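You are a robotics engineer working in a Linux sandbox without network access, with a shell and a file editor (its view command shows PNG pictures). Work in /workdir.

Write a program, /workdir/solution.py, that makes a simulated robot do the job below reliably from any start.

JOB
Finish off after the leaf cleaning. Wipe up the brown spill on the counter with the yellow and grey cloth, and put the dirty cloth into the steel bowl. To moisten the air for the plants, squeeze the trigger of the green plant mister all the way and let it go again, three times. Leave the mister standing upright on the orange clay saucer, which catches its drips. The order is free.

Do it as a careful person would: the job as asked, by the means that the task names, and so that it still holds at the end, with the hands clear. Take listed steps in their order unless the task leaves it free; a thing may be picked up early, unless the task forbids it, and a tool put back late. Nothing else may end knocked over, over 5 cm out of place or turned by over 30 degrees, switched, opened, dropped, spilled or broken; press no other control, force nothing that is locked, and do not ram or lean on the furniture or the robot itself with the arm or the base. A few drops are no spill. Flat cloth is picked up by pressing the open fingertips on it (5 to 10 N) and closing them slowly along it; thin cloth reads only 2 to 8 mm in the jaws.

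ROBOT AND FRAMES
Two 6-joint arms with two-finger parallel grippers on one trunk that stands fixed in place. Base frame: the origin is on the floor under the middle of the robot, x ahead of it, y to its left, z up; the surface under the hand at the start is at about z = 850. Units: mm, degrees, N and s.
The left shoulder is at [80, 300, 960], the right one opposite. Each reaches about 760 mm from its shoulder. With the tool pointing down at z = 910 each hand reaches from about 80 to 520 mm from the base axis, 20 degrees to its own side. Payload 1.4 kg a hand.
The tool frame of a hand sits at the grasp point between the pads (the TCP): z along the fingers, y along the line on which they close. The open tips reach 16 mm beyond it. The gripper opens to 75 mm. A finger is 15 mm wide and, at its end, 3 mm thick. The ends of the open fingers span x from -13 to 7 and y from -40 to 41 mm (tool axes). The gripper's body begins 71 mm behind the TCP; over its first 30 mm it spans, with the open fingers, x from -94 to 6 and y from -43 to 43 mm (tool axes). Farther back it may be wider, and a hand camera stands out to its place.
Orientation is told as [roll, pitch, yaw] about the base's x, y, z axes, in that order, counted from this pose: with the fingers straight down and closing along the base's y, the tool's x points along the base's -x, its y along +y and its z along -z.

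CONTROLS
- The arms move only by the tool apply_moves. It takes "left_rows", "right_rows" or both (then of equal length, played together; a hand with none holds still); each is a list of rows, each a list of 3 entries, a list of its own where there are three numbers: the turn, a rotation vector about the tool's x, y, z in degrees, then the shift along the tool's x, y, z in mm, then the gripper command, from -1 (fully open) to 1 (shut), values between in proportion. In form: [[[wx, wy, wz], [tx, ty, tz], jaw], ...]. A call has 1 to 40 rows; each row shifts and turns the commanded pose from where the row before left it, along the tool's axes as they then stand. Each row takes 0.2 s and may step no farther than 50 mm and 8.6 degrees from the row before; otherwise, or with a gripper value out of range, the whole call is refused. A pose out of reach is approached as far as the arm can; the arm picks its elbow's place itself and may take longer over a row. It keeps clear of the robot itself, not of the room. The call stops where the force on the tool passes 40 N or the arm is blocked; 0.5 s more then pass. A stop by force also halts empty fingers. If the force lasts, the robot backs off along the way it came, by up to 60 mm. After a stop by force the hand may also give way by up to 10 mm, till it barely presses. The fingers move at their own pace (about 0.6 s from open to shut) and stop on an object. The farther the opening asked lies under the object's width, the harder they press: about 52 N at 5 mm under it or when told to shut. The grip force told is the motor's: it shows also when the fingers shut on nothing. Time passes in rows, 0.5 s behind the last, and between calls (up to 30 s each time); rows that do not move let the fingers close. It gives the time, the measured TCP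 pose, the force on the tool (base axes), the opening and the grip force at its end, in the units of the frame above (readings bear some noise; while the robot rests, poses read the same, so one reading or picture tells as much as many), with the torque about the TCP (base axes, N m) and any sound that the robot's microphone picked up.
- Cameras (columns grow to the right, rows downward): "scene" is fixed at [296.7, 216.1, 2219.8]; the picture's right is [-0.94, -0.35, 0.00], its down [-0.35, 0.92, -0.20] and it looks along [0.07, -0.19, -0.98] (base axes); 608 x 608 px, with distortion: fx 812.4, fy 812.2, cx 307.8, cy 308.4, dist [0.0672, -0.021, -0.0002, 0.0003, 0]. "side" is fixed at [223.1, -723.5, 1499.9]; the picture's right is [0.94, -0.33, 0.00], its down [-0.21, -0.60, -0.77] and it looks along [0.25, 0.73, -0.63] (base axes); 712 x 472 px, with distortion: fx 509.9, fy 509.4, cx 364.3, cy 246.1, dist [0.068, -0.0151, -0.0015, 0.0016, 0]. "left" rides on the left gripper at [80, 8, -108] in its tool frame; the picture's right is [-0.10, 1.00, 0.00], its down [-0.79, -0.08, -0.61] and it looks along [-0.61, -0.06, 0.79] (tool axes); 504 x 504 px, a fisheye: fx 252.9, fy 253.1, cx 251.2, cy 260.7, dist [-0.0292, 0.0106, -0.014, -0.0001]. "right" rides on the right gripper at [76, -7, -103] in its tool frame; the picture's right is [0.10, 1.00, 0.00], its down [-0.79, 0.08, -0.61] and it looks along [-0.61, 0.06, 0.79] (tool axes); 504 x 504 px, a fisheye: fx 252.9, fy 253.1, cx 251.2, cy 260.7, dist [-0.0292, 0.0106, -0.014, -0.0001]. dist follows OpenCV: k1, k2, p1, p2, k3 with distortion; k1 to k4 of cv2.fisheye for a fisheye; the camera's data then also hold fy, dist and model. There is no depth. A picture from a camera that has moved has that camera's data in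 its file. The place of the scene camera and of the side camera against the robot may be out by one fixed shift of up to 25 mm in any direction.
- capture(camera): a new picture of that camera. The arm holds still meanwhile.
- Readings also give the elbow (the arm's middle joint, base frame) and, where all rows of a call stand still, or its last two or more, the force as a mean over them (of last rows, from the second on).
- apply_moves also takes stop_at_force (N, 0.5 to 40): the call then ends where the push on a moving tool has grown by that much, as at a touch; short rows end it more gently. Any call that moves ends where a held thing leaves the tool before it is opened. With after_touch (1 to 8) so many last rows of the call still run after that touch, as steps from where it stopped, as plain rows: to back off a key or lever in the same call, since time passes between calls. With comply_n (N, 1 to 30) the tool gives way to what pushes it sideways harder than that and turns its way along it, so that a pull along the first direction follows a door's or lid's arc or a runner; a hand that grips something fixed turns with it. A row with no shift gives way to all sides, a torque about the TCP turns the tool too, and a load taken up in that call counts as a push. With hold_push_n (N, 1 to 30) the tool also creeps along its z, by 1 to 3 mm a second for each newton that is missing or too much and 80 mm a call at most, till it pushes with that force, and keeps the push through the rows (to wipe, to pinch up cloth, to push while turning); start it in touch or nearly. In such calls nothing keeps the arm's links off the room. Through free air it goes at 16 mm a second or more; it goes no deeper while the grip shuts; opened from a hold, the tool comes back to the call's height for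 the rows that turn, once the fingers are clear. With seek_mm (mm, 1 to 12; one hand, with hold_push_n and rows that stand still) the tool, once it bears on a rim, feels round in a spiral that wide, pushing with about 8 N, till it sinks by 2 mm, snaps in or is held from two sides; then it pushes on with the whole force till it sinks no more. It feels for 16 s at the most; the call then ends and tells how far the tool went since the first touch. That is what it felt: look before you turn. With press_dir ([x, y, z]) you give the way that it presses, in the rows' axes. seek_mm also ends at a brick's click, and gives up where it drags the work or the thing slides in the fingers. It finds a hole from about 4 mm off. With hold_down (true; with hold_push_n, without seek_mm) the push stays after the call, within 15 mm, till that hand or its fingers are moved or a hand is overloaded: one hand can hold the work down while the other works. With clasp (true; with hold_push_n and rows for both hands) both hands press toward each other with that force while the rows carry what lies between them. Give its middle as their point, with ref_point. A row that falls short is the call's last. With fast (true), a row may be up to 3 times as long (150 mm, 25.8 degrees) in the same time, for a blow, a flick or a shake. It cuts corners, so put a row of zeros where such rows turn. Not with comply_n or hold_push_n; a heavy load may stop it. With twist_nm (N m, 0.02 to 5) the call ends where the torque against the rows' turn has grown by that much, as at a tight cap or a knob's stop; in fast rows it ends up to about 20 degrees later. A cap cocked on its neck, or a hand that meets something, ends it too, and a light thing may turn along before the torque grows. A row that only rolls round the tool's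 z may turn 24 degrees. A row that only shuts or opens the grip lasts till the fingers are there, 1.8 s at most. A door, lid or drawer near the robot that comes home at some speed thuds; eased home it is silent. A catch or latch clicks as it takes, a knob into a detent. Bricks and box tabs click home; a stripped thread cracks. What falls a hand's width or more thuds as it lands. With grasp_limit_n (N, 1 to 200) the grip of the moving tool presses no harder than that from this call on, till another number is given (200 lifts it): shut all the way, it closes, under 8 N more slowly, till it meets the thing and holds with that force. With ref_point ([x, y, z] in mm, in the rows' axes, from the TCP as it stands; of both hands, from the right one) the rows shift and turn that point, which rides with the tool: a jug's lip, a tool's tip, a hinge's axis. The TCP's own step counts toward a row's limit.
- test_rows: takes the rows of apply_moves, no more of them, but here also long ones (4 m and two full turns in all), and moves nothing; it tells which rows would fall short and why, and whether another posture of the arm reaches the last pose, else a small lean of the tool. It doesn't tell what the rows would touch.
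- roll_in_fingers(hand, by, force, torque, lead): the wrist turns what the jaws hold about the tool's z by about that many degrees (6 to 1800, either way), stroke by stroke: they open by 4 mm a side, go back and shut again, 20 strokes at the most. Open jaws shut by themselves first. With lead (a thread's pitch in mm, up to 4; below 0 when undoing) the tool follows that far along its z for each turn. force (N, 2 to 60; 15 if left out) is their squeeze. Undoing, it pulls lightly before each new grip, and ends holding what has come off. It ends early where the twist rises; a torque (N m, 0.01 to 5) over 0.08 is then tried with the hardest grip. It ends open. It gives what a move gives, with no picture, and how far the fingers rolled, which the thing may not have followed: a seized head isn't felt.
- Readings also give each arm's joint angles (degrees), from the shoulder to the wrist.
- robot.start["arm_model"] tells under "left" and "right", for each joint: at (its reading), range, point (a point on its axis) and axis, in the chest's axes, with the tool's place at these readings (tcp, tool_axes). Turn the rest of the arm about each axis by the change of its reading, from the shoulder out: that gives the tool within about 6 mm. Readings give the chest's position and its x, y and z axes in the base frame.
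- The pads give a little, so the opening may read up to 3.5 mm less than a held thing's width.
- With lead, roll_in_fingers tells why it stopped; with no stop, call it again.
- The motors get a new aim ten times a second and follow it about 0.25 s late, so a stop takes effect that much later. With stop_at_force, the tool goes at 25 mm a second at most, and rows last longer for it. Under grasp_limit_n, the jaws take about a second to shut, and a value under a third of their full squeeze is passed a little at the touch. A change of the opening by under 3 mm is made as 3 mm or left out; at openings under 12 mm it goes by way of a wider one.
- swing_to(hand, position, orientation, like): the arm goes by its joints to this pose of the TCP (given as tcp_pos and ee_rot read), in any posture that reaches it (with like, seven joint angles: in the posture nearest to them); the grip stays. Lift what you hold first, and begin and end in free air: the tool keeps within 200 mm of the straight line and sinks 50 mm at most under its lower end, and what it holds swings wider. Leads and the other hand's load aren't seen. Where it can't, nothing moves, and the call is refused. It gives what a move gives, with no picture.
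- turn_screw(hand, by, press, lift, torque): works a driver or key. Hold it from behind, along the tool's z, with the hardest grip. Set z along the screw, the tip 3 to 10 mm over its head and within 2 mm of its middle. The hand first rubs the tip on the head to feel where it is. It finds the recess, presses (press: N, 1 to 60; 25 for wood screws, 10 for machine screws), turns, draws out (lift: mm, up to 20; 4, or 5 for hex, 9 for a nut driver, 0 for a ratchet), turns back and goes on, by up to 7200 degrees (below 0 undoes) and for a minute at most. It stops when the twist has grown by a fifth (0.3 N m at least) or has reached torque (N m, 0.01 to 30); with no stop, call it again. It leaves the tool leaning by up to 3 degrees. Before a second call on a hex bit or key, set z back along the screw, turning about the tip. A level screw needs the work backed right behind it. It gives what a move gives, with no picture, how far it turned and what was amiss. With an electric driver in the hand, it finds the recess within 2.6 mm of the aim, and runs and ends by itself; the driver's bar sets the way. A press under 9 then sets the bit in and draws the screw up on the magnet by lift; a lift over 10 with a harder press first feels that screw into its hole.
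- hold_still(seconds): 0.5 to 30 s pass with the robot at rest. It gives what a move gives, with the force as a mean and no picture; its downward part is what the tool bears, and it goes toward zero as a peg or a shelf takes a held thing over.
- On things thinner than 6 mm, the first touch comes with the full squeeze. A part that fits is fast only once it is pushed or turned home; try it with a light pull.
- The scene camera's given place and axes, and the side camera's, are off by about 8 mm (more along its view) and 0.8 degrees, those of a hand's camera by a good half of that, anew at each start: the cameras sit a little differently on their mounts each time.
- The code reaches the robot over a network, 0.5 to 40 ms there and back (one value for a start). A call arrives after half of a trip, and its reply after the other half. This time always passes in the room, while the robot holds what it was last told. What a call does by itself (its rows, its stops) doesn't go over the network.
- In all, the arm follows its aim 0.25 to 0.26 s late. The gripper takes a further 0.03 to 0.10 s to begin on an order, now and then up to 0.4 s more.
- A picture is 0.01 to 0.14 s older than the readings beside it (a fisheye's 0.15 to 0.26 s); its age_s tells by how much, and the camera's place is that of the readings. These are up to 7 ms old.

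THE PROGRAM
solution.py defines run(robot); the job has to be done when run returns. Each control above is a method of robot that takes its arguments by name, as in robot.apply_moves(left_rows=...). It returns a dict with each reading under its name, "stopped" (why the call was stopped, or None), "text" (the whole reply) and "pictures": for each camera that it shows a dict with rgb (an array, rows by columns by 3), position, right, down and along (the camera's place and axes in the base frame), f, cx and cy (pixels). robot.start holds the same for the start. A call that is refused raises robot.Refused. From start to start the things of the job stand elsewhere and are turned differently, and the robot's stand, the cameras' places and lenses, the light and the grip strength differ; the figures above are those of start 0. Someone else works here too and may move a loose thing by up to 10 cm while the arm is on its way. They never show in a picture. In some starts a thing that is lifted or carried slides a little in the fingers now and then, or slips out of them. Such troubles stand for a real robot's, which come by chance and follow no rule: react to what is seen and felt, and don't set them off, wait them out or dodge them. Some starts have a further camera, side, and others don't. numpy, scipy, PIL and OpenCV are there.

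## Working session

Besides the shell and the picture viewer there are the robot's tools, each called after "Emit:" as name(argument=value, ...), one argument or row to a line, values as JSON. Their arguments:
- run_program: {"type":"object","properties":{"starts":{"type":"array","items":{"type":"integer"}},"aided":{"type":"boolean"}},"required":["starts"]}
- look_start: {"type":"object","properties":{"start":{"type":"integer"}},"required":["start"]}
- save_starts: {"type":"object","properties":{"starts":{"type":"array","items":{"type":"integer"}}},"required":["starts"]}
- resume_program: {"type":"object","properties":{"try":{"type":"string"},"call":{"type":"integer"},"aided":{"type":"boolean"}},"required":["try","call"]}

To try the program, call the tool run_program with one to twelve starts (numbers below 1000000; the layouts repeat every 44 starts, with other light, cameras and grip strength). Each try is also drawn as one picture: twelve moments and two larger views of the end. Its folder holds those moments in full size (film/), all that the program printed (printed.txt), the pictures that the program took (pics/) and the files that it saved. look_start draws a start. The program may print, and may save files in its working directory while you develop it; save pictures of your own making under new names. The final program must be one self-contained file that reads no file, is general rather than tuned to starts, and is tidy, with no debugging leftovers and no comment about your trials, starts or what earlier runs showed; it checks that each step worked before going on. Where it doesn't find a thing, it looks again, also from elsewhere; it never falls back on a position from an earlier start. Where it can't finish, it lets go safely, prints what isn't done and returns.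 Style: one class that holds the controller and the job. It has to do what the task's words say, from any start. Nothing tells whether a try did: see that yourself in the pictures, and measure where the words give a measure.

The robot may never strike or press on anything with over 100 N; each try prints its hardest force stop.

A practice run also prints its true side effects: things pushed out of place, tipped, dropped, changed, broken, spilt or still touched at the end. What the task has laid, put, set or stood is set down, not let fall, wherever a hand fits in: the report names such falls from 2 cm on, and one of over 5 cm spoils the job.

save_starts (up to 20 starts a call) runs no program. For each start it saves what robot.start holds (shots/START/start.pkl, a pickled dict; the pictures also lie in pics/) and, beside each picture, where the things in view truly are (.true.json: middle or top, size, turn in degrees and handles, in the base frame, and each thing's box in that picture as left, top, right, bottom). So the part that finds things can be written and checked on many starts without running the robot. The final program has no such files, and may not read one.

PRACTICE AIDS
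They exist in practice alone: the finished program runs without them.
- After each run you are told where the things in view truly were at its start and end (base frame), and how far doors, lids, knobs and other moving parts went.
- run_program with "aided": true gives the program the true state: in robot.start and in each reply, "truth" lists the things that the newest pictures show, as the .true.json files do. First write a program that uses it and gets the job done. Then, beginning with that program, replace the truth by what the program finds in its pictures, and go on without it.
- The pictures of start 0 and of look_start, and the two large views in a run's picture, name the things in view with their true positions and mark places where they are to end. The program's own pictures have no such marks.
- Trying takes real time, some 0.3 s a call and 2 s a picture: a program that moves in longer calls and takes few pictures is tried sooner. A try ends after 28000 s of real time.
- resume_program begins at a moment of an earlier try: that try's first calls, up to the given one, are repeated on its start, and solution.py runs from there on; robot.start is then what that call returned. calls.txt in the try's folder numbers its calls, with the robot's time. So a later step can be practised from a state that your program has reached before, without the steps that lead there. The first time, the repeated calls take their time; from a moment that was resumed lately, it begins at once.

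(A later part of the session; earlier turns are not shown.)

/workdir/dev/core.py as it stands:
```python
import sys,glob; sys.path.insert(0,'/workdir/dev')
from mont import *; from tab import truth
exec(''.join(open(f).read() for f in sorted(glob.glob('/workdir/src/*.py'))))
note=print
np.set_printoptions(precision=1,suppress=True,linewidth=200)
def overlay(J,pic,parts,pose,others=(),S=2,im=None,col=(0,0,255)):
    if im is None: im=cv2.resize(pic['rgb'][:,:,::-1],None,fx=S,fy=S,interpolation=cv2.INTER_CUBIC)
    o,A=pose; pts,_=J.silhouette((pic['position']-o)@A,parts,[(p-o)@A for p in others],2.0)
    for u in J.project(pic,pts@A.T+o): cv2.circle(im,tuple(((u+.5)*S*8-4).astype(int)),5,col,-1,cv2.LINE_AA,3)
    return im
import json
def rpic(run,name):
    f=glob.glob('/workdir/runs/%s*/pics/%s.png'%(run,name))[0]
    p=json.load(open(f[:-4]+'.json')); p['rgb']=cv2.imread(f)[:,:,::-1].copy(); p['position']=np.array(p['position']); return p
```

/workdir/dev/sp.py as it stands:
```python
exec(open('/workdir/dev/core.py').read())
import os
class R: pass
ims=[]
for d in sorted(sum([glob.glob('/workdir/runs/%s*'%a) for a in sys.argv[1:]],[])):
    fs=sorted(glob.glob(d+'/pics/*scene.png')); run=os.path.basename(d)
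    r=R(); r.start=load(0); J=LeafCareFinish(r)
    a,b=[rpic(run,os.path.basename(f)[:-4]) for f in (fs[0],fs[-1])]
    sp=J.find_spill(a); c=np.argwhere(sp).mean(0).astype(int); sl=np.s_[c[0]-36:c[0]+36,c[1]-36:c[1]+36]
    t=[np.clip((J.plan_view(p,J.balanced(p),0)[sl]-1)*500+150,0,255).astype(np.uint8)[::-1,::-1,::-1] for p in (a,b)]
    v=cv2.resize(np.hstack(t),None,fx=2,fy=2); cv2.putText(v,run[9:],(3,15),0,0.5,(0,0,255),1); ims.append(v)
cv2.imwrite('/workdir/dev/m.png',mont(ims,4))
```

Emit:
run_program(
  starts=[70,72,73,74,76,83,84,87],
  aided=true,
)

```text
start 70: the program ran to its end; ended at 215 s after 149 calls; force stops 0; side effects: none; picture: runs/027_start70/film.png
truly, at the start (base frame, mm): microfibre cloth middle [457.0, 190.0, 856.0], its own corners [[582.0, 112.0, 853.0], [598.0, 179.0, 858.0], [346.0, 129.0, 859.0], [323.0, 117.0, 854.0]], 57% lying open; steel mixing bowl middle [400.0, -216.0, 912.0], turned -175.0 degrees; trigger of the mister middle [660.0, 79.0, 1030.0], turned to -0.0 degrees (shut 0.0, open 20.0); plant mister middle [660.0, 40.0, 931.0], turned -90.0 degrees; plant saucer middle [800.0, -143.0, 864.0], turned 53.0 degrees; mid-height leaf at the front of the middle plant middle [543.0, 451.0, 1011.0], turned to 0.0 degrees (shut 0.0, open 55.0); wilted leaf middle [608.0, 420.0, 975.0], turned -90.0 degrees; largest low leaf at the front of the middle plant middle [560.0, 486.0, 988.0], turned to 0.0 degrees (shut 0.0, open 55.0); mid-height leaf at the front right of the middle p middle [624.0, 410.0, 1004.0], turned to 0.3 degrees (shut 0.0, open 55.0); long leaf of the back plant middle [630.0, 280.0, 1054.0], turned to 0.4 degrees (shut 0.0, open 55.0); stalk of the mid-height leaf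 at the front of the m middle [595.0, 479.0, 1003.0], turned to 0.1 degrees (shut 0.0, open -45.0); stalk of the largest low leaf at the front of the  middle [602.0, 488.0, 979.0], turned to 0.0 degrees (shut 0.0, open -45.0); second largest low leaf at the front of the middle middle [578.0, 513.0, 982.0], turned to -0.0 degrees (shut 0.0, open 55.0); smallest low leaf at the front of the middle plant middle [621.0, 470.0, 984.0], turned to 0.0 degrees (shut 0.0, open 55.0); stalk of the mid-height leaf at the front right of middle [635.0, 451.0, 989.0], turned to 0.0 degrees (shut 0.0, open -45.0); stalk of the smallest low leaf at the front of the middle [631.0, 478.0, 973.0], turned to -0.0 degrees (shut 0.0, open 45.0)
truly, at the end (base frame, mm): microfibre cloth middle [396.0, -226.0, 887.0], its own corners [[343.0, -224.0, 861.0], [377.0, -230.0, 856.0], [345.0, -197.0, 869.0], [344.0, -177.0, 873.0]], 16% lying open; steel mixing bowl middle [400.0, -216.0, 912.0], turned -175.0 degrees; trigger of the mister middle [781.0, -110.0, 1038.0], turned to -0.0 degrees (shut 0.0, open 20.0); plant mister middle [785.0, -149.0, 939.0], turned -84.0 degrees; plant saucer middle [800.0, -143.0, 864.0], turned 53.0 degrees; mid-height leaf at the front of the middle plant middle [543.0, 451.0, 1011.0], turned to 0.0 degrees (shut 0.0, open 55.0); dark leaf of the left plant middle [501.0, 563.0, 1040.0], turned to 0.8 degrees (shut 0.0, open 55.0); largest low leaf at the front of the middle plant middle [560.0, 486.0, 988.0], turned to 0.0 degrees (shut 0.0, open 55.0); wilted leaf middle [608.0, 420.0, 975.0], turned -90.0 degrees; high leaf at the front of the middle plant middle [569.0, 521.0, 1029.0], turned to 0.1 degrees (shut 0.0, open 55.0); stalk of the mid-height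 leaf at the front of the m middle [595.0, 479.0, 1003.0], turned to 0.1 degrees (shut 0.0, open -45.0); second largest low leaf at the front of the middle middle [578.0, 513.0, 982.0], turned to -0.0 degrees (shut 0.0, open 55.0); mid-height leaf at the front right of the middle p middle [624.0, 410.0, 1004.0], turned to 0.3 degrees (shut 0.0, open 55.0); long leaf of the back plant middle [630.0, 280.0, 1054.0], turned to 0.4 degrees (shut 0.0, open 55.0); stalk of the largest low leaf at the front of the  middle [602.0, 488.0, 979.0], turned to 0.0 degrees (shut 0.0, open -45.0); stalk of the high leaf at the front of the middle  middle [609.0, 504.0, 1004.0], turned to 0.0 degrees (shut 0.0, open -45.0)
truly, parts that move: trigger of the mister turns from 0 (shut) to 20 (open) degrees: -0 at the start, -0 to 20 on the way, -0 at the end; mid-height leaf at the front of the middle plant turns from 0 (shut) to 55 (open) degrees: 0 at the start, 0 to 0 on the way, 0 at the end; largest low leaf at the front of the middle plant turns from 0 (shut) to 55 (open) degrees: 0 at the start, 0 to 0 on the way, 0 at the end; mid-height leaf at the front right of the middle p turns from 0 (shut) to 55 (open) degrees: 0.3 at the start, 0.3 to 0.3 on the way, 0.3 at the end; long leaf of the back plant turns from 0 (shut) to 55 (open) degrees: 0.4 at the start, 0.4 to 0.4 on the way, 0.4 at the end; stalk of the mid-height leaf at the front of the m turns from 0 (shut) to -45 (open) degrees: 0.1 at the start, 0.1 to 0.1 on the way, 0.1 at the end; stalk of the largest low leaf at the front of the  turns from 0 (shut) to -45 (open) degrees: 0 at the start, 0 to 0 on the way, 0 at the end; second largest low leaf at the front of the middle turns from 0 (shut) to 55 (open) degrees: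 -0 at the start, -0 to -0 on the way, -0 at the end
calls 149 t 214.3 cpu 19 clicks 3 stops [] reach [] heard []

start 72: the program ran to its end; ended at 202 s after 152 calls; force stops 0; side effects: none; picture: runs/027_start72/film.png
truly, at the start (base frame, mm): microfibre cloth middle [457.0, 190.0, 856.0], its own corners [[582.0, 112.0, 853.0], [598.0, 179.0, 858.0], [346.0, 129.0, 859.0], [323.0, 117.0, 854.0]], 57% lying open; steel mixing bowl middle [450.0, -220.0, 912.0], turned -90.0 degrees; trigger of the mister middle [660.0, 79.0, 1030.0], turned to -0.0 degrees (shut 0.0, open 20.0); plant mister middle [660.0, 40.0, 931.0], turned -90.0 degrees; plant saucer middle [695.0, -241.0, 864.0], turned 63.0 degrees; mid-height leaf at the front of the middle plant middle [543.0, 451.0, 1011.0], turned to 0.0 degrees (shut 0.0, open 55.0); wilted leaf middle [608.0, 420.0, 975.0], turned -90.0 degrees; long leaf of the back plant middle [630.0, 280.0, 1054.0], turned to 0.4 degrees (shut 0.0, open 55.0); dark leaf of the left plant middle [501.0, 563.0, 1040.0], turned to 0.8 degrees (shut 0.0, open 55.0); low leaf at the front right of the left plant middle [380.0, 609.0, 952.0], turned to 0.5 degrees (shut 0.0, open 55.0); mid-height leaf at the front right of the middle p middle [624.0, 410.0, 1004.0], turned to 0.3 degrees (shut 0.0, open 55.0); stalk of the mid-height leaf at the front of the m middle [595.0, 479.0, 1003.0], turned to 0.1 degrees (shut 0.0, open -45.0); high leaf at the front of the middle plant middle [569.0, 521.0, 1029.0], turned to 0.1 degrees (shut 0.0, open 55.0); stalk of the largest low leaf at the front of the  middle [602.0, 488.0, 979.0], turned to 0.0 degrees (shut 0.0, open -45.0); mid-height leaf at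 the front right of the left pla middle [439.0, 631.0, 1027.0], turned to 0.0 degrees (shut 0.0, open 55.0); smallest low leaf at the front of the middle plant middle [621.0, 470.0, 984.0], turned to 0.0 degrees (shut 0.0, open 55.0)
truly, at the end (base frame, mm): microfibre cloth middle [438.0, -221.0, 884.0], its own corners [[417.0, -260.0, 858.0], [415.0, -239.0, 861.0], [373.0, -176.0, 900.0], [380.0, -214.0, 874.0]], 19% lying open; steel mixing bowl middle [450.0, -220.0, 912.0], turned -90.0 degrees; trigger of the mister middle [667.0, -220.0, 1038.0], turned to -0.0 degrees (shut 0.0, open 20.0); plant mister middle [695.0, -248.0, 939.0], turned -45.0 degrees; plant saucer middle [695.0, -241.0, 864.0], turned 63.0 degrees; mid-height leaf at the front of the middle plant middle [543.0, 451.0, 1011.0], turned to 0.0 degrees (shut 0.0, open 55.0); dark leaf of the left plant middle [501.0, 563.0, 1040.0], turned to 0.8 degrees (shut 0.0, open 55.0); low leaf at the front right of the left plant middle [380.0, 609.0, 952.0], turned to 0.5 degrees (shut 0.0, open 55.0); wilted leaf middle [608.0, 420.0, 975.0], turned -90.0 degrees; high leaf at the front of the middle plant middle [569.0, 521.0, 1029.0], turned to 0.1 degrees (shut 0.0, open 55.0); stalk of the mid-height leaf at the front of the m middle [595.0, 479.0, 1003.0], turned to 0.1 degrees (shut 0.0, open -45.0); mid-height leaf at the front right of the middle p middle [624.0, 410.0, 1004.0], turned to 0.3 degrees (shut 0.0, open 55.0); long leaf of the back plant middle [630.0, 280.0, 1054.0], turned to 0.4 degrees (shut 0.0, open 55.0); stalk of the high leaf at the front of the middle  middle [609.0, 504.0, 1004.0], turned to 0.0 degrees (shut 0.0, open -45.0); high leaf at the front right of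 the middle plant middle [635.0, 455.0, 1031.0], turned to 0.0 degrees (shut 0.0, open 55.0); smallest low leaf at the front of the middle plant middle [621.0, 470.0, 984.0], turned to 0.0 degrees (shut 0.0, open 55.0)
truly, parts that move: trigger of the mister turns from 0 (shut) to 20 (open) degrees: -0 at the start, -0 to 20 on the way, -0 at the end; mid-height leaf at the front of the middle plant turns from 0 (shut) to 55 (open) degrees: 0 at the start, 0 to 0 on the way, 0 at the end; long leaf of the back plant turns from 0 (shut) to 55 (open) degrees: 0.4 at the start, 0.4 to 0.4 on the way, 0.4 at the end; dark leaf of the left plant turns from 0 (shut) to 55 (open) degrees: 0.8 at the start, 0.8 to 0.8 on the way, 0.8 at the end; low leaf at the front right of the left plant turns from 0 (shut) to 55 (open) degrees: 0.5 at the start, 0.5 to 0.5 on the way, 0.5 at the end; mid-height leaf at the front right of the middle p turns from 0 (shut) to 55 (open) degrees: 0.3 at the start, 0.3 to 0.3 on the way, 0.3 at the end; stalk of the mid-height leaf at the front of the m turns from 0 (shut) to -45 (open) degrees: 0.1 at the start, 0.1 to 0.1 on the way, 0.1 at the end; high leaf at the front of the middle plant turns from 0 (shut) to 55 (open) degrees: 0.1 at the start, 0.1 to 0.1 on the way, 0.1 at the end
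calls 152 t 202.2 cpu 16 clicks 3 stops [] reach [] heard []

start 73: the program ran to its end; ended at 211 s after 166 calls; force stops 0; side effects: none; picture: runs/027_start73/film.png
truly, at the start (base frame, mm): microfibre cloth middle [457.0, 190.0, 856.0], its own corners [[582.0, 112.0, 853.0], [598.0, 179.0, 858.0], [346.0, 129.0, 859.0], [323.0, 117.0, 854.0]], 57% lying open; steel mixing bowl middle [414.0, -218.0, 912.0], turned -3.0 degrees; trigger of the mister middle [660.0, 79.0, 1030.0], turned to -0.0 degrees (shut 0.0, open 20.0); plant mister middle [660.0, 40.0, 931.0], turned -90.0 degrees; plant saucer middle [670.0, -141.0, 864.0], turned 139.0 degrees; mid-height leaf at the front of the middle plant middle [543.0, 451.0, 1011.0], turned to 0.0 degrees (shut 0.0, open 55.0); wilted leaf middle [608.0, 420.0, 975.0], turned -90.0 degrees; largest low leaf at the front of the middle plant middle [560.0, 486.0, 988.0], turned to 0.0 degrees (shut 0.0, open 55.0); mid-height leaf at the front right of the middle p middle [624.0, 410.0, 1004.0], turned to 0.3 degrees (shut 0.0, open 55.0); long leaf of the back plant middle [630.0, 280.0, 1054.0], turned to 0.4 degrees (shut 0.0, open 55.0); stalk of the mid-height leaf at the front of the m middle [595.0, 479.0, 1003.0], turned to 0.1 degrees (shut 0.0, open -45.0); stalk of the largest low leaf at the front of the  middle [602.0, 488.0, 979.0], turned to 0.0 degrees (shut 0.0, open -45.0); second largest low leaf at the front of the middle middle [578.0, 513.0, 982.0], turned to -0.0 degrees (shut 0.0, open 55.0); smallest low leaf at the front of the middle plant middle [621.0, 470.0, 984.0], turned to 0.0 degrees (shut 0.0, open 55.0); stalk of the mid-height leaf at the front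 right of middle [635.0, 451.0, 989.0], turned to 0.0 degrees (shut 0.0, open -45.0); stalk of the smallest low leaf at the front of the middle [631.0, 478.0, 973.0], turned to -0.0 degrees (shut 0.0, open 45.0)
truly, at the end (base frame, mm): microfibre cloth middle [394.0, -222.0, 883.0], its own corners [[375.0, -255.0, 858.0], [366.0, -232.0, 864.0], [346.0, -171.0, 891.0], [370.0, -174.0, 865.0]], 18% lying open; steel mixing bowl middle [414.0, -218.0, 912.0], turned -3.0 degrees; trigger of the mister middle [677.0, -100.0, 1038.0], turned to -0.0 degrees (shut 0.0, open 20.0); plant mister middle [668.0, -138.0, 939.0], turned -104.0 degrees; plant saucer middle [670.0, -141.0, 864.0], turned 139.0 degrees; dark leaf of the left plant middle [501.0, 563.0, 1040.0], turned to 0.8 degrees (shut 0.0, open 55.0); low leaf at the front right of the left plant middle [380.0, 609.0, 952.0], turned to 0.5 degrees (shut 0.0, open 55.0); high leaf at the front of the middle plant middle [569.0, 521.0, 1029.0], turned to 0.1 degrees (shut 0.0, open 55.0); mid-height leaf at the front right of the middle p middle [624.0, 410.0, 1004.0], turned to 0.3 degrees (shut 0.0, open 55.0); smaller high leaf at the front of the left plant middle [386.0, 683.0, 1077.0], turned to 0.1 degrees (shut 0.0, open 55.0); long leaf of the back plant middle [630.0, 280.0, 1054.0], turned to 0.4 degrees (shut 0.0, open 55.0); high leaf at the front right of the middle plant middle [635.0, 455.0, 1031.0], turned to 0.0 degrees (shut 0.0, open 55.0); high leaf at the front left of the middle plant middle [622.0, 510.0, 1027.0], turned to 0.0 degrees (shut 0.0, open 55.0); larger high leaf at the front of the left plant middle [472.0, 688.0, 1076.0], turned to 0.3 degrees (shut 0.0, open 55.0);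 larger mid-height leaf at the front left of the ba middle [672.0, 370.0, 1028.0], turned to 0.1 degrees (shut 0.0, open 55.0); mid-height leaf at the front left of the middle pl middle [620.0, 570.0, 1013.0], turned to 0.0 degrees (shut 0.0, open 55.0)
truly, parts that move: trigger of the mister turns from 0 (shut) to 20 (open) degrees: -0 at the start, -0 to 20 on the way, -0 at the end; mid-height leaf at the front of the middle plant turns from 0 (shut) to 55 (open) degrees: 0 at the start, 0 to 0 on the way, 0 at the end; largest low leaf at the front of the middle plant turns from 0 (shut) to 55 (open) degrees: 0 at the start, 0 to 0 on the way, 0 at the end; mid-height leaf at the front right of the middle p turns from 0 (shut) to 55 (open) degrees: 0.3 at the start, 0.3 to 0.3 on the way, 0.3 at the end; long leaf of the back plant turns from 0 (shut) to 55 (open) degrees: 0.4 at the start, 0.4 to 0.4 on the way, 0.4 at the end; stalk of the mid-height leaf at the front of the m turns from 0 (shut) to -45 (open) degrees: 0.1 at the start, 0.1 to 0.1 on the way, 0.1 at the end; stalk of the largest low leaf at the front of the  turns from 0 (shut) to -45 (open) degrees: 0 at the start, 0 to 0 on the way, 0 at the end; second largest low leaf at the front of the middle turns from 0 (shut) to 55 (open) degrees: -0 at the start, -0 to -0 on the way, -0 at the end
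calls 166 t 210.9 cpu 17 clicks 3 stops [] reach [] heard []

start 74: the program ran to its end; ended at 208 s after 150 calls; force stops 0; side effects: none; picture: runs/027_start74/film.png
truly, at the start (base frame, mm): microfibre cloth middle [457.0, 190.0, 856.0], its own corners [[582.0, 112.0, 853.0], [598.0, 179.0, 858.0], [346.0, 129.0, 859.0], [323.0, 117.0, 854.0]], 57% lying open; steel mixing bowl middle [408.0, -206.0, 912.0], turned -89.0 degrees; trigger of the mister middle [660.0, 79.0, 1030.0], turned to -0.0 degrees (shut 0.0, open 20.0); plant mister middle [660.0, 40.0, 931.0], turned -90.0 degrees; plant saucer middle [718.0, -217.0, 864.0], turned -37.0 degrees; mid-height leaf at the front of the middle plant middle [543.0, 451.0, 1011.0], turned to 0.0 degrees (shut 0.0, open 55.0); wilted leaf middle [608.0, 420.0, 975.0], turned -90.0 degrees; largest low leaf at the front of the middle plant middle [560.0, 486.0, 988.0], turned to 0.0 degrees (shut 0.0, open 55.0); mid-height leaf at the front right of the middle p middle [624.0, 410.0, 1004.0], turned to 0.3 degrees (shut 0.0, open 55.0); long leaf of the back plant middle [630.0, 280.0, 1054.0], turned to 0.4 degrees (shut 0.0, open 55.0); stalk of the mid-height leaf at the front of the m middle [595.0, 479.0, 1003.0], turned to 0.1 degrees (shut 0.0, open -45.0); stalk of the largest low leaf at the front of the  middle [602.0, 488.0, 979.0], turned to 0.0 degrees (shut 0.0, open -45.0); second largest low leaf at the front of the middle middle [578.0, 513.0, 982.0], turned to -0.0 degrees (shut 0.0, open 55.0); smallest low leaf at the front of the middle plant middle [621.0, 470.0, 984.0], turned to 0.0 degrees (shut 0.0, open 55.0); stalk of the mid-height leaf at the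 front right of middle [635.0, 451.0, 989.0], turned to 0.0 degrees (shut 0.0, open -45.0); stalk of the smallest low leaf at the front of the middle [631.0, 478.0, 973.0], turned to -0.0 degrees (shut 0.0, open 45.0)
truly, at the end (base frame, mm): microfibre cloth middle [383.0, -203.0, 887.0], its own corners [[393.0, -252.0, 858.0], [373.0, -236.0, 863.0], [327.0, -173.0, 893.0], [334.0, -182.0, 882.0]], 18% lying open; steel mixing bowl middle [408.0, -206.0, 912.0], turned -89.0 degrees; trigger of the mister middle [704.0, -177.0, 1038.0], turned to -0.0 degrees (shut 0.0, open 20.0); plant mister middle [710.0, -215.0, 939.0], turned -81.0 degrees; plant saucer middle [718.0, -217.0, 864.0], turned -37.0 degrees; mid-height leaf at the front of the middle plant middle [543.0, 451.0, 1011.0], turned to 0.0 degrees (shut 0.0, open 55.0); largest low leaf at the front of the middle plant middle [560.0, 486.0, 988.0], turned to 0.0 degrees (shut 0.0, open 55.0); wilted leaf middle [608.0, 420.0, 975.0], turned -90.0 degrees; high leaf at the front of the middle plant middle [569.0, 521.0, 1029.0], turned to 0.1 degrees (shut 0.0, open 55.0); stalk of the mid-height leaf at the front of the m middle [595.0, 479.0, 1003.0], turned to 0.1 degrees (shut 0.0, open -45.0); mid-height leaf at the front right of the middle p middle [624.0, 410.0, 1004.0], turned to 0.3 degrees (shut 0.0, open 55.0); long leaf of the back plant middle [630.0, 280.0, 1054.0], turned to 0.4 degrees (shut 0.0, open 55.0); high leaf at the front right of the middle plant middle [635.0, 455.0, 1031.0], turned to 0.0 degrees (shut 0.0, open 55.0); smallest low leaf at the front of the middle plant middle [621.0, 470.0, 984.0], turned to 0.0 degrees (shut 0.0, open 55.0); stalk of the mid-height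 leaf at the front right of middle [635.0, 451.0, 989.0], turned to 0.0 degrees (shut 0.0, open -45.0); high leaf at the front left of the middle plant middle [622.0, 510.0, 1027.0], turned to 0.0 degrees (shut 0.0, open 55.0)
truly, parts that move: trigger of the mister turns from 0 (shut) to 20 (open) degrees: -0 at the start, -0 to 20 on the way, -0 at the end; mid-height leaf at the front of the middle plant turns from 0 (shut) to 55 (open) degrees: 0 at the start, 0 to 0 on the way, 0 at the end; largest low leaf at the front of the middle plant turns from 0 (shut) to 55 (open) degrees: 0 at the start, 0 to 0 on the way, 0 at the end; mid-height leaf at the front right of the middle p turns from 0 (shut) to 55 (open) degrees: 0.3 at the start, 0.3 to 0.3 on the way, 0.3 at the end; long leaf of the back plant turns from 0 (shut) to 55 (open) degrees: 0.4 at the start, 0.4 to 0.4 on the way, 0.4 at the end; stalk of the mid-height leaf at the front of the m turns from 0 (shut) to -45 (open) degrees: 0.1 at the start, 0.1 to 0.1 on the way, 0.1 at the end; stalk of the largest low leaf at the front of the  turns from 0 (shut) to -45 (open) degrees: 0 at the start, 0 to 0 on the way, 0 at the end; second largest low leaf at the front of the middle turns from 0 (shut) to 55 (open) degrees: -0 at the start, -0 to -0 on the way, -0 at the end
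calls 150 t 207.2 cpu 17 clicks 3 stops [] reach [] heard []

start 76: the program ran to its end; ended at 204 s after 149 calls; force stops 0; side effects: none; picture: runs/027_start76/film.png
truly, at the start (base frame, mm): microfibre cloth middle [457.0, 190.0, 856.0], its own corners [[582.0, 112.0, 853.0], [598.0, 179.0, 858.0], [346.0, 129.0, 859.0], [323.0, 117.0, 854.0]], 57% lying open; steel mixing bowl middle [418.0, -215.0, 912.0], turned -94.0 degrees; trigger of the mister middle [660.0, 79.0, 1030.0], turned to -0.0 degrees (shut 0.0, open 20.0); plant mister middle [660.0, 40.0, 931.0], turned -90.0 degrees; plant saucer middle [748.0, -248.0, 864.0], turned -10.0 degrees; mid-height leaf at the front of the middle plant middle [543.0, 451.0, 1011.0], turned to 0.0 degrees (shut 0.0, open 55.0); wilted leaf middle [608.0, 420.0, 975.0], turned -90.0 degrees; largest low leaf at the front of the middle plant middle [560.0, 486.0, 988.0], turned to 0.0 degrees (shut 0.0, open 55.0); mid-height leaf at the front right of the middle p middle [624.0, 410.0, 1004.0], turned to 0.3 degrees (shut 0.0, open 55.0); long leaf of the back plant middle [630.0, 280.0, 1054.0], turned to 0.4 degrees (shut 0.0, open 55.0); stalk of the mid-height leaf at the front of the m middle [595.0, 479.0, 1003.0], turned to 0.1 degrees (shut 0.0, open -45.0); stalk of the largest low leaf at the front of the  middle [602.0, 488.0, 979.0], turned to 0.0 degrees (shut 0.0, open -45.0); second largest low leaf at the front of the middle middle [578.0, 513.0, 982.0], turned to -0.0 degrees (shut 0.0, open 55.0); smallest low leaf at the front of the middle plant middle [621.0, 470.0, 984.0], turned to 0.0 degrees (shut 0.0, open 55.0); stalk of the mid-height leaf at the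 front right of middle [635.0, 451.0, 989.0], turned to 0.0 degrees (shut 0.0, open -45.0); stalk of the smallest low leaf at the front of the middle [631.0, 478.0, 973.0], turned to -0.0 degrees (shut 0.0, open 45.0)
truly, at the end (base frame, mm): microfibre cloth middle [408.0, -217.0, 884.0], its own corners [[366.0, -273.0, 883.0], [379.0, -278.0, 885.0], [392.0, -182.0, 859.0], [408.0, -220.0, 856.0]], 18% lying open; steel mixing bowl middle [418.0, -215.0, 912.0], turned -94.0 degrees; trigger of the mister middle [743.0, -214.0, 1038.0], turned to -0.0 degrees (shut 0.0, open 20.0); plant mister middle [745.0, -254.0, 939.0], turned -88.0 degrees; plant saucer middle [748.0, -248.0, 864.0], turned -10.0 degrees; mid-height leaf at the front of the middle plant middle [543.0, 451.0, 1011.0], turned to 0.0 degrees (shut 0.0, open 55.0); dark leaf of the left plant middle [501.0, 563.0, 1040.0], turned to 0.8 degrees (shut 0.0, open 55.0); low leaf at the front right of the left plant middle [380.0, 609.0, 952.0], turned to 0.5 degrees (shut 0.0, open 55.0); mid-height leaf at the front right of the left pla middle [439.0, 631.0, 1027.0], turned to 0.0 degrees (shut 0.0, open 55.0); wilted leaf middle [608.0, 420.0, 975.0], turned -90.0 degrees; high leaf at the front of the middle plant middle [569.0, 521.0, 1029.0], turned to 0.1 degrees (shut 0.0, open 55.0); stalk of the mid-height leaf at the front of the m middle [595.0, 479.0, 1003.0], turned to 0.1 degrees (shut 0.0, open -45.0); mid-height leaf at the front right of the middle p middle [624.0, 410.0, 1004.0], turned to 0.3 degrees (shut 0.0, open 55.0); long leaf of the back plant middle [630.0, 280.0, 1054.0], turned to 0.4 degrees (shut 0.0, open 55.0); smaller high leaf at the front of the left plant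 middle [386.0, 683.0, 1077.0], turned to 0.1 degrees (shut 0.0, open 55.0); stalk of the high leaf at the front of the middle  middle [609.0, 504.0, 1004.0], turned to 0.0 degrees (shut 0.0, open -45.0)
truly, parts that move: trigger of the mister turns from 0 (shut) to 20 (open) degrees: -0 at the start, -0 to 20 on the way, -0 at the end; mid-height leaf at the front of the middle plant turns from 0 (shut) to 55 (open) degrees: 0 at the start, 0 to 0 on the way, 0 at the end; largest low leaf at the front of the middle plant turns from 0 (shut) to 55 (open) degrees: 0 at the start, 0 to 0 on the way, 0 at the end; mid-height leaf at the front right of the middle p turns from 0 (shut) to 55 (open) degrees: 0.3 at the start, 0.3 to 0.3 on the way, 0.3 at the end; long leaf of the back plant turns from 0 (shut) to 55 (open) degrees: 0.4 at the start, 0.4 to 0.4 on the way, 0.4 at the end; stalk of the mid-height leaf at the front of the m turns from 0 (shut) to -45 (open) degrees: 0.1 at the start, 0.1 to 0.1 on the way, 0.1 at the end; stalk of the largest low leaf at the front of the  turns from 0 (shut) to -45 (open) degrees: 0 at the start, 0 to 0 on the way, 0 at the end; second largest low leaf at the front of the middle turns from 0 (shut) to 55 (open) degrees: -0 at the start, -0 to -0 on the way, -0 at the end
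calls 149 t 203.4 cpu 20 clicks 3 stops [(105, 'stopped in row 9 (left hand): ')] reach [] heard []

start 83: the program ran to its end; ended at 204 s after 164 calls; force stops 0; side effects: none; picture: runs/027_start83/film.png
truly, at the start (base frame, mm): microfibre cloth middle [457.0, 190.0, 856.0], its own corners [[582.0, 112.0, 853.0], [598.0, 179.0, 858.0], [346.0, 129.0, 859.0], [323.0, 117.0, 854.0]], 57% lying open; steel mixing bowl middle [450.0, -220.0, 912.0], turned -90.0 degrees; trigger of the mister middle [660.0, 79.0, 1030.0], turned to -0.0 degrees (shut 0.0, open 20.0); plant mister middle [660.0, 40.0, 931.0], turned -90.0 degrees; plant saucer middle [821.0, -206.0, 864.0], turned 57.0 degrees; mid-height leaf at the front of the middle plant middle [543.0, 451.0, 1011.0], turned to 0.0 degrees (shut 0.0, open 55.0); wilted leaf middle [608.0, 420.0, 975.0], turned -90.0 degrees; largest low leaf at the front of the middle plant middle [560.0, 486.0, 988.0], turned to 0.0 degrees (shut 0.0, open 55.0); long leaf of the back plant middle [630.0, 280.0, 1054.0], turned to 0.4 degrees (shut 0.0, open 55.0); dark leaf of the left plant middle [501.0, 563.0, 1040.0], turned to 0.8 degrees (shut 0.0, open 55.0); low leaf at the front right of the left plant middle [380.0, 609.0, 952.0], turned to 0.5 degrees (shut 0.0, open 55.0); mid-height leaf at the front right of the middle p middle [624.0, 410.0, 1004.0], turned to 0.3 degrees (shut 0.0, open 55.0); stalk of the mid-height leaf at the front of the m middle [595.0, 479.0, 1003.0], turned to 0.1 degrees (shut 0.0, open -45.0); high leaf at the front of the middle plant middle [569.0, 521.0, 1029.0], turned to 0.1 degrees (shut 0.0, open 55.0); second largest low leaf at the front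 of the middle middle [578.0, 513.0, 982.0], turned to -0.0 degrees (shut 0.0, open 55.0); stalk of the largest low leaf at the front of the  middle [602.0, 488.0, 979.0], turned to 0.0 degrees (shut 0.0, open -45.0)
truly, at the end (base frame, mm): microfibre cloth middle [429.0, -222.0, 887.0], its own corners [[417.0, -265.0, 860.0], [460.0, -250.0, 858.0], [367.0, -192.0, 895.0], [383.0, -186.0, 878.0]], 16% lying open; steel mixing bowl middle [450.0, -220.0, 912.0], turned -90.0 degrees; trigger of the mister middle [806.0, -169.0, 1038.0], turned to -0.0 degrees (shut 0.0, open 20.0); plant mister middle [806.0, -208.0, 939.0], turned -91.0 degrees; plant saucer middle [821.0, -206.0, 864.0], turned 57.0 degrees; mid-height leaf at the front of the middle plant middle [543.0, 451.0, 1011.0], turned to 0.0 degrees (shut 0.0, open 55.0); dark leaf of the left plant middle [501.0, 563.0, 1040.0], turned to 0.8 degrees (shut 0.0, open 55.0); low leaf at the front right of the left plant middle [380.0, 609.0, 952.0], turned to 0.5 degrees (shut 0.0, open 55.0); largest low leaf at the front of the middle plant middle [560.0, 486.0, 988.0], turned to 0.0 degrees (shut 0.0, open 55.0); mid-height leaf at the front right of the left pla middle [439.0, 631.0, 1027.0], turned to 0.0 degrees (shut 0.0, open 55.0); high leaf at the front of the middle plant middle [569.0, 521.0, 1029.0], turned to 0.1 degrees (shut 0.0, open 55.0); wilted leaf middle [608.0, 420.0, 975.0], turned -90.0 degrees; stalk of the mid-height leaf at the front of the m middle [595.0, 479.0, 1003.0], turned to 0.1 degrees (shut 0.0, open -45.0); second largest low leaf at the front of the middle middle [578.0, 513.0, 982.0], turned to -0.0 degrees (shut 0.0, open 55.0); smaller high leaf at the front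 of the left plant middle [386.0, 683.0, 1077.0], turned to 0.1 degrees (shut 0.0, open 55.0); mid-height leaf at the front right of the middle p middle [624.0, 410.0, 1004.0], turned to 0.3 degrees (shut 0.0, open 55.0)
truly, parts that move: trigger of the mister turns from 0 (shut) to 20 (open) degrees: -0 at the start, -0 to 20 on the way, -0 at the end; mid-height leaf at the front of the middle plant turns from 0 (shut) to 55 (open) degrees: 0 at the start, 0 to 0 on the way, 0 at the end; largest low leaf at the front of the middle plant turns from 0 (shut) to 55 (open) degrees: 0 at the start, 0 to 0 on the way, 0 at the end; long leaf of the back plant turns from 0 (shut) to 55 (open) degrees: 0.4 at the start, 0.4 to 0.4 on the way, 0.4 at the end; dark leaf of the left plant turns from 0 (shut) to 55 (open) degrees: 0.8 at the start, 0.8 to 0.8 on the way, 0.8 at the end; low leaf at the front right of the left plant turns from 0 (shut) to 55 (open) degrees: 0.5 at the start, 0.5 to 0.5 on the way, 0.5 at the end; mid-height leaf at the front right of the middle p turns from 0 (shut) to 55 (open) degrees: 0.3 at the start, 0.3 to 0.3 on the way, 0.3 at the end; stalk of the mid-height leaf at the front of the m turns from 0 (shut) to -45 (open) degrees: 0.1 at the start, 0.1 to 0.1 on the way, 0.1 at the end
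calls 164 t 203.3 cpu 19 clicks 3 stops [] reach [] heard []

start 84: the program ran to its end; ended at 201 s after 152 calls; force stops 0; side effects: none; picture: runs/027_start84/film.png
truly, at the start (base frame, mm): microfibre cloth middle [457.0, 190.0, 856.0], its own corners [[582.0, 112.0, 853.0], [598.0, 179.0, 858.0], [346.0, 129.0, 859.0], [323.0, 117.0, 854.0]], 57% lying open; steel mixing bowl middle [468.0, -205.0, 912.0], turned -174.0 degrees; trigger of the mister middle [660.0, 79.0, 1030.0], turned to -0.0 degrees (shut 0.0, open 20.0); plant mister middle [660.0, 40.0, 931.0], turned -90.0 degrees; plant saucer middle [794.0, -148.0, 864.0], turned 47.0 degrees; mid-height leaf at the front of the middle plant middle [543.0, 451.0, 1011.0], turned to 0.0 degrees (shut 0.0, open 55.0); wilted leaf middle [608.0, 420.0, 975.0], turned -90.0 degrees; largest low leaf at the front of the middle plant middle [560.0, 486.0, 988.0], turned to 0.0 degrees (shut 0.0, open 55.0); mid-height leaf at the front right of the middle p middle [624.0, 410.0, 1004.0], turned to 0.3 degrees (shut 0.0, open 55.0); long leaf of the back plant middle [630.0, 280.0, 1054.0], turned to 0.4 degrees (shut 0.0, open 55.0); stalk of the mid-height leaf at the front of the m middle [595.0, 479.0, 1003.0], turned to 0.1 degrees (shut 0.0, open -45.0); stalk of the largest low leaf at the front of the  middle [602.0, 488.0, 979.0], turned to 0.0 degrees (shut 0.0, open -45.0); second largest low leaf at the front of the middle middle [578.0, 513.0, 982.0], turned to -0.0 degrees (shut 0.0, open 55.0); smallest low leaf at the front of the middle plant middle [621.0, 470.0, 984.0], turned to 0.0 degrees (shut 0.0, open 55.0); stalk of the mid-height leaf at the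 front right of middle [635.0, 451.0, 989.0], turned to 0.0 degrees (shut 0.0, open -45.0); stalk of the smallest low leaf at the front of the middle [631.0, 478.0, 973.0], turned to -0.0 degrees (shut 0.0, open 45.0)
truly, at the end (base frame, mm): microfibre cloth middle [439.0, -205.0, 887.0], its own corners [[448.0, -260.0, 861.0], [437.0, -231.0, 859.0], [413.0, -148.0, 886.0], [423.0, -186.0, 857.0]], 18% lying open; steel mixing bowl middle [468.0, -205.0, 912.0], turned -174.0 degrees; trigger of the mister middle [781.0, -110.0, 1038.0], turned to -0.0 degrees (shut 0.0, open 20.0); plant mister middle [782.0, -149.0, 939.0], turned -88.0 degrees; plant saucer middle [794.0, -148.0, 864.0], turned 47.0 degrees; mid-height leaf at the front of the middle plant middle [543.0, 451.0, 1011.0], turned to 0.0 degrees (shut 0.0, open 55.0); dark leaf of the left plant middle [501.0, 563.0, 1040.0], turned to 0.8 degrees (shut 0.0, open 55.0); low leaf at the front right of the left plant middle [380.0, 609.0, 952.0], turned to 0.5 degrees (shut 0.0, open 55.0); mid-height leaf at the front right of the left pla middle [439.0, 631.0, 1027.0], turned to 0.0 degrees (shut 0.0, open 55.0); wilted leaf middle [608.0, 420.0, 975.0], turned -90.0 degrees; high leaf at the front of the middle plant middle [569.0, 521.0, 1029.0], turned to 0.1 degrees (shut 0.0, open 55.0); stalk of the mid-height leaf at the front of the m middle [595.0, 479.0, 1003.0], turned to 0.1 degrees (shut 0.0, open -45.0); second largest low leaf at the front of the middle middle [578.0, 513.0, 982.0], turned to -0.0 degrees (shut 0.0, open 55.0); mid-height leaf at the front right of the middle p middle [624.0, 410.0, 1004.0], turned to 0.3 degrees (shut 0.0, open 55.0); long leaf of the back plant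 middle [630.0, 280.0, 1054.0], turned to 0.4 degrees (shut 0.0, open 55.0); stalk of the largest low leaf at the front of the  middle [602.0, 488.0, 979.0], turned to 0.0 degrees (shut 0.0, open -45.0)
truly, parts that move: trigger of the mister turns from 0 (shut) to 20 (open) degrees: -0 at the start, -0 to 20 on the way, -0 at the end; mid-height leaf at the front of the middle plant turns from 0 (shut) to 55 (open) degrees: 0 at the start, 0 to 0 on the way, 0 at the end; largest low leaf at the front of the middle plant turns from 0 (shut) to 55 (open) degrees: 0 at the start, 0 to 0 on the way, 0 at the end; mid-height leaf at the front right of the middle p turns from 0 (shut) to 55 (open) degrees: 0.3 at the start, 0.3 to 0.3 on the way, 0.3 at the end; long leaf of the back plant turns from 0 (shut) to 55 (open) degrees: 0.4 at the start, 0.4 to 0.4 on the way, 0.4 at the end; stalk of the mid-height leaf at the front of the m turns from 0 (shut) to -45 (open) degrees: 0.1 at the start, 0.1 to 0.1 on the way, 0.1 at the end; stalk of the largest low leaf at the front of the  turns from 0 (shut) to -45 (open) degrees: 0 at the start, 0 to 0 on the way, 0 at the end; second largest low leaf at the front of the middle turns from 0 (shut) to 55 (open) degrees: -0 at the start, -0 to -0 on the way, -0 at the end
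calls 152 t 200.9 cpu 17 clicks 3 stops [(137, 'stopped in row 10 (right hand)')] reach [] heard []

start 87: the program ran to its end; ended at 199 s after 156 calls; force stops 0; side effects: none; picture: runs/027_start87/film.png
truly, at the start (base frame, mm): microfibre cloth middle [457.0, 190.0, 856.0], its own corners [[582.0, 112.0, 853.0], [598.0, 179.0, 858.0], [346.0, 129.0, 859.0], [323.0, 117.0, 854.0]], 57% lying open; steel mixing bowl middle [433.0, -204.0, 912.0], turned 93.0 degrees; trigger of the mister middle [660.0, 79.0, 1030.0], turned to -0.0 degrees (shut 0.0, open 20.0); plant mister middle [660.0, 40.0, 931.0], turned -90.0 degrees; plant saucer middle [820.0, -137.0, 864.0], turned 70.0 degrees; mid-height leaf at the front of the middle plant middle [543.0, 451.0, 1011.0], turned to 0.0 degrees (shut 0.0, open 55.0); wilted leaf middle [608.0, 420.0, 975.0], turned -90.0 degrees; largest low leaf at the front of the middle plant middle [560.0, 486.0, 988.0], turned to 0.0 degrees (shut 0.0, open 55.0); mid-height leaf at the front right of the middle p middle [624.0, 410.0, 1004.0], turned to 0.3 degrees (shut 0.0, open 55.0); long leaf of the back plant middle [630.0, 280.0, 1054.0], turned to 0.4 degrees (shut 0.0, open 55.0); stalk of the mid-height leaf at the front of the m middle [595.0, 479.0, 1003.0], turned to 0.1 degrees (shut 0.0, open -45.0); stalk of the largest low leaf at the front of the  middle [602.0, 488.0, 979.0], turned to 0.0 degrees (shut 0.0, open -45.0); second largest low leaf at the front of the middle middle [578.0, 513.0, 982.0], turned to -0.0 degrees (shut 0.0, open 55.0); smallest low leaf at the front of the middle plant middle [621.0, 470.0, 984.0], turned to 0.0 degrees (shut 0.0, open 55.0);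 stalk of the mid-height leaf at the front right of middle [635.0, 451.0, 989.0], turned to 0.0 degrees (shut 0.0, open -45.0); stalk of the smallest low leaf at the front of the middle [631.0, 478.0, 973.0], turned to -0.0 degrees (shut 0.0, open 45.0)
truly, at the end (base frame, mm): microfibre cloth middle [412.0, -216.0, 883.0], its own corners [[401.0, -239.0, 857.0], [395.0, -224.0, 861.0], [366.0, -173.0, 892.0], [359.0, -145.0, 900.0]], 20% lying open; steel mixing bowl middle [433.0, -204.0, 912.0], turned 93.0 degrees; trigger of the mister middle [800.0, -97.0, 1038.0], turned to -0.0 degrees (shut 0.0, open 20.0); plant mister middle [802.0, -136.0, 939.0], turned -87.0 degrees; plant saucer middle [820.0, -137.0, 864.0], turned 70.0 degrees; mid-height leaf at the front of the middle plant middle [543.0, 451.0, 1011.0], turned to 0.0 degrees (shut 0.0, open 55.0); dark leaf of the left plant middle [501.0, 563.0, 1040.0], turned to 0.8 degrees (shut 0.0, open 55.0); low leaf at the front right of the left plant middle [380.0, 609.0, 952.0], turned to 0.5 degrees (shut 0.0, open 55.0); mid-height leaf at the front right of the left pla middle [439.0, 631.0, 1027.0], turned to 0.0 degrees (shut 0.0, open 55.0); high leaf at the front of the middle plant middle [569.0, 521.0, 1029.0], turned to 0.1 degrees (shut 0.0, open 55.0); wilted leaf middle [608.0, 420.0, 975.0], turned -90.0 degrees; stalk of the mid-height leaf at the front of the m middle [595.0, 479.0, 1003.0], turned to 0.1 degrees (shut 0.0, open -45.0); second largest low leaf at the front of the middle middle [578.0, 513.0, 982.0], turned to -0.0 degrees (shut 0.0, open 55.0); smaller high leaf at the front of the left plant middle [386.0, 683.0, 1077.0], turned to 0.1 degrees (shut 0.0, open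 55.0); mid-height leaf at the front right of the middle p middle [624.0, 410.0, 1004.0], turned to 0.3 degrees (shut 0.0, open 55.0); long leaf of the back plant middle [630.0, 280.0, 1054.0], turned to 0.4 degrees (shut 0.0, open 55.0)
truly, parts that move: trigger of the mister turns from 0 (shut) to 20 (open) degrees: -0 at the start, -0 to 20 on the way, -0 at the end; mid-height leaf at the front of the middle plant turns from 0 (shut) to 55 (open) degrees: 0 at the start, 0 to 0 on the way, 0 at the end; largest low leaf at the front of the middle plant turns from 0 (shut) to 55 (open) degrees: 0 at the start, 0 to 0 on the way, 0 at the end; mid-height leaf at the front right of the middle p turns from 0 (shut) to 55 (open) degrees: 0.3 at the start, 0.3 to 0.3 on the way, 0.3 at the end; long leaf of the back plant turns from 0 (shut) to 55 (open) degrees: 0.4 at the start, 0.4 to 0.4 on the way, 0.4 at the end; stalk of the mid-height leaf at the front of the m turns from 0 (shut) to -45 (open) degrees: 0.1 at the start, 0.1 to 0.1 on the way, 0.1 at the end; stalk of the largest low leaf at the front of the  turns from 0 (shut) to -45 (open) degrees: 0 at the start, 0 to 0 on the way, 0 at the end; second largest low leaf at the front of the middle turns from 0 (shut) to 55 (open) degrees: -0 at the start, -0 to -0 on the way, -0 at the end
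calls 156 t 198.4 cpu 18 clicks 3 stops [] reach [] heard []
```

```bash
cd /workdir && python dev/sm.py 027; OMP_NUM_THREADS=1 python dev/sp.py 025 026 027; grep -n -B3 -A6 "#105" runs/027_start76/notes.txt | cut -c1-250; grep -n -B4 -A6 "#137" runs/027_start84/notes.txt | cut -c1-250
```

```text
027_start70 calls 149 approaches 2 lifts 1 pinches 2
027_start72 calls 152 approaches 2 lifts 1 pinches 2
027_start73 calls 166 approaches 2 lifts 1 pinches 2
027_start74 calls 150 approaches 2 lifts 1 pinches 2
027_start76 calls 149 approaches 2 lifts 1 pinches 2
   #105 pinch_cloth stopped in row 9 (left hand): the held thing left the tool; the commanded pose is now the measured one
027_start83 calls 164 approaches 2 lifts 1 pinches 2
027_start84 calls 152 approaches 2 lifts 1 pinches 2
   #137 pinch_cloth stopped in row 10 (right hand): the held thing left the tool; the commanded pose is now the measured one
027_start87 calls 156 approaches 2 lifts 1 pinches 2
71-   shifts [1. 0. 0.]
72-   cloth by hand [18.9 15.5  0. ] 3763 25.879542494437437 35 -81.36249900304779
73-   pressed [-7.7  2.2 -6.1] [471.1 225.1 858.4] -7.0 17.629391482041793
74:   #105 stopped in row 9 (left hand): the held thing left the tool; the commanded pose is now the measured one ['stopped in row 9 (left hand): the held thing left the tool; the commanded pose is now the measured o']
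75-   pressed [-4.8  1.7 -6.2] [471.1 225.1 858.4] -7.0 14.953021207005573
76-   pinched 9.6 [-5.2  1.2 -6.1]
77-#107 pinch_cloth left -> [471.1 225.1 858.4]/[ 98.1 114.1 -30.9]
78-#109 plan_wipe left -> (25.0 35 -90 [432.5 138.8 870. ])
79-#111 plan_wipe left -> (25.0 35 -90 [432.5 138.8 870. ])
80-#113 plan_wipe left -> (25.0 35 -90 [432.5 138.8 870. ])
87-   shifts [0. 0. 3.]
88-   shifts [1. 0. 0.]
89-   cloth by hand [ 2.1 -3.9  0. ] 4585 24.442555209804166 35 70.02335282933052
90-   pressed [-2.  -2.5 -0.6] [451.8 144.6 874. ] -6.163526955922141 41.11415962277768
91:   #137 stopped in row 10 (right hand): the held thing left the tool; the commanded pose is now the measured one ['stopped in row 10 (right hand): the held thing left the tool; the commanded pose is now the measured']
92-   pressed [ 1.2  2.  -1.3] [451.8 144.6 874. ] -6.163526955922141 49.952039291504256
93-   pinched 9.9 [ 1.2  1.8 -1.2]
94-#139 pinch_cloth right -> [451.8 144.6 874. ]/[-85.5 122.1  27. ]
95-#142 bowl_way right -> (39.3 ([ 481.8 -197.5 1160. ]/[-13.2 109.4   9.2] [ 481.8 -197.5 1050. ]/[-16.5 137.2   6.3] [ 481.8 -197.5  980. ]/[-19.7 163.9   2.6] [ 481.8 -197.5  895. ]/[  21.5 -178.7   -0. ]))
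96-#144 bowl_way right -> (39.3 ([ 485.9 -194.8 1160. ]/[-13.4 109.4   9.4] [ 485.9 -194.8 1050. ]/[-16.8 137.2   6.4] [ 485.9 -194.8  980. ]/[-20.  163.9   2.6] [ 485.9 -194.8  895. ]/[  21.9 -178.7   -0. ]))
97-#151 cloth_in_bowl -> True
```

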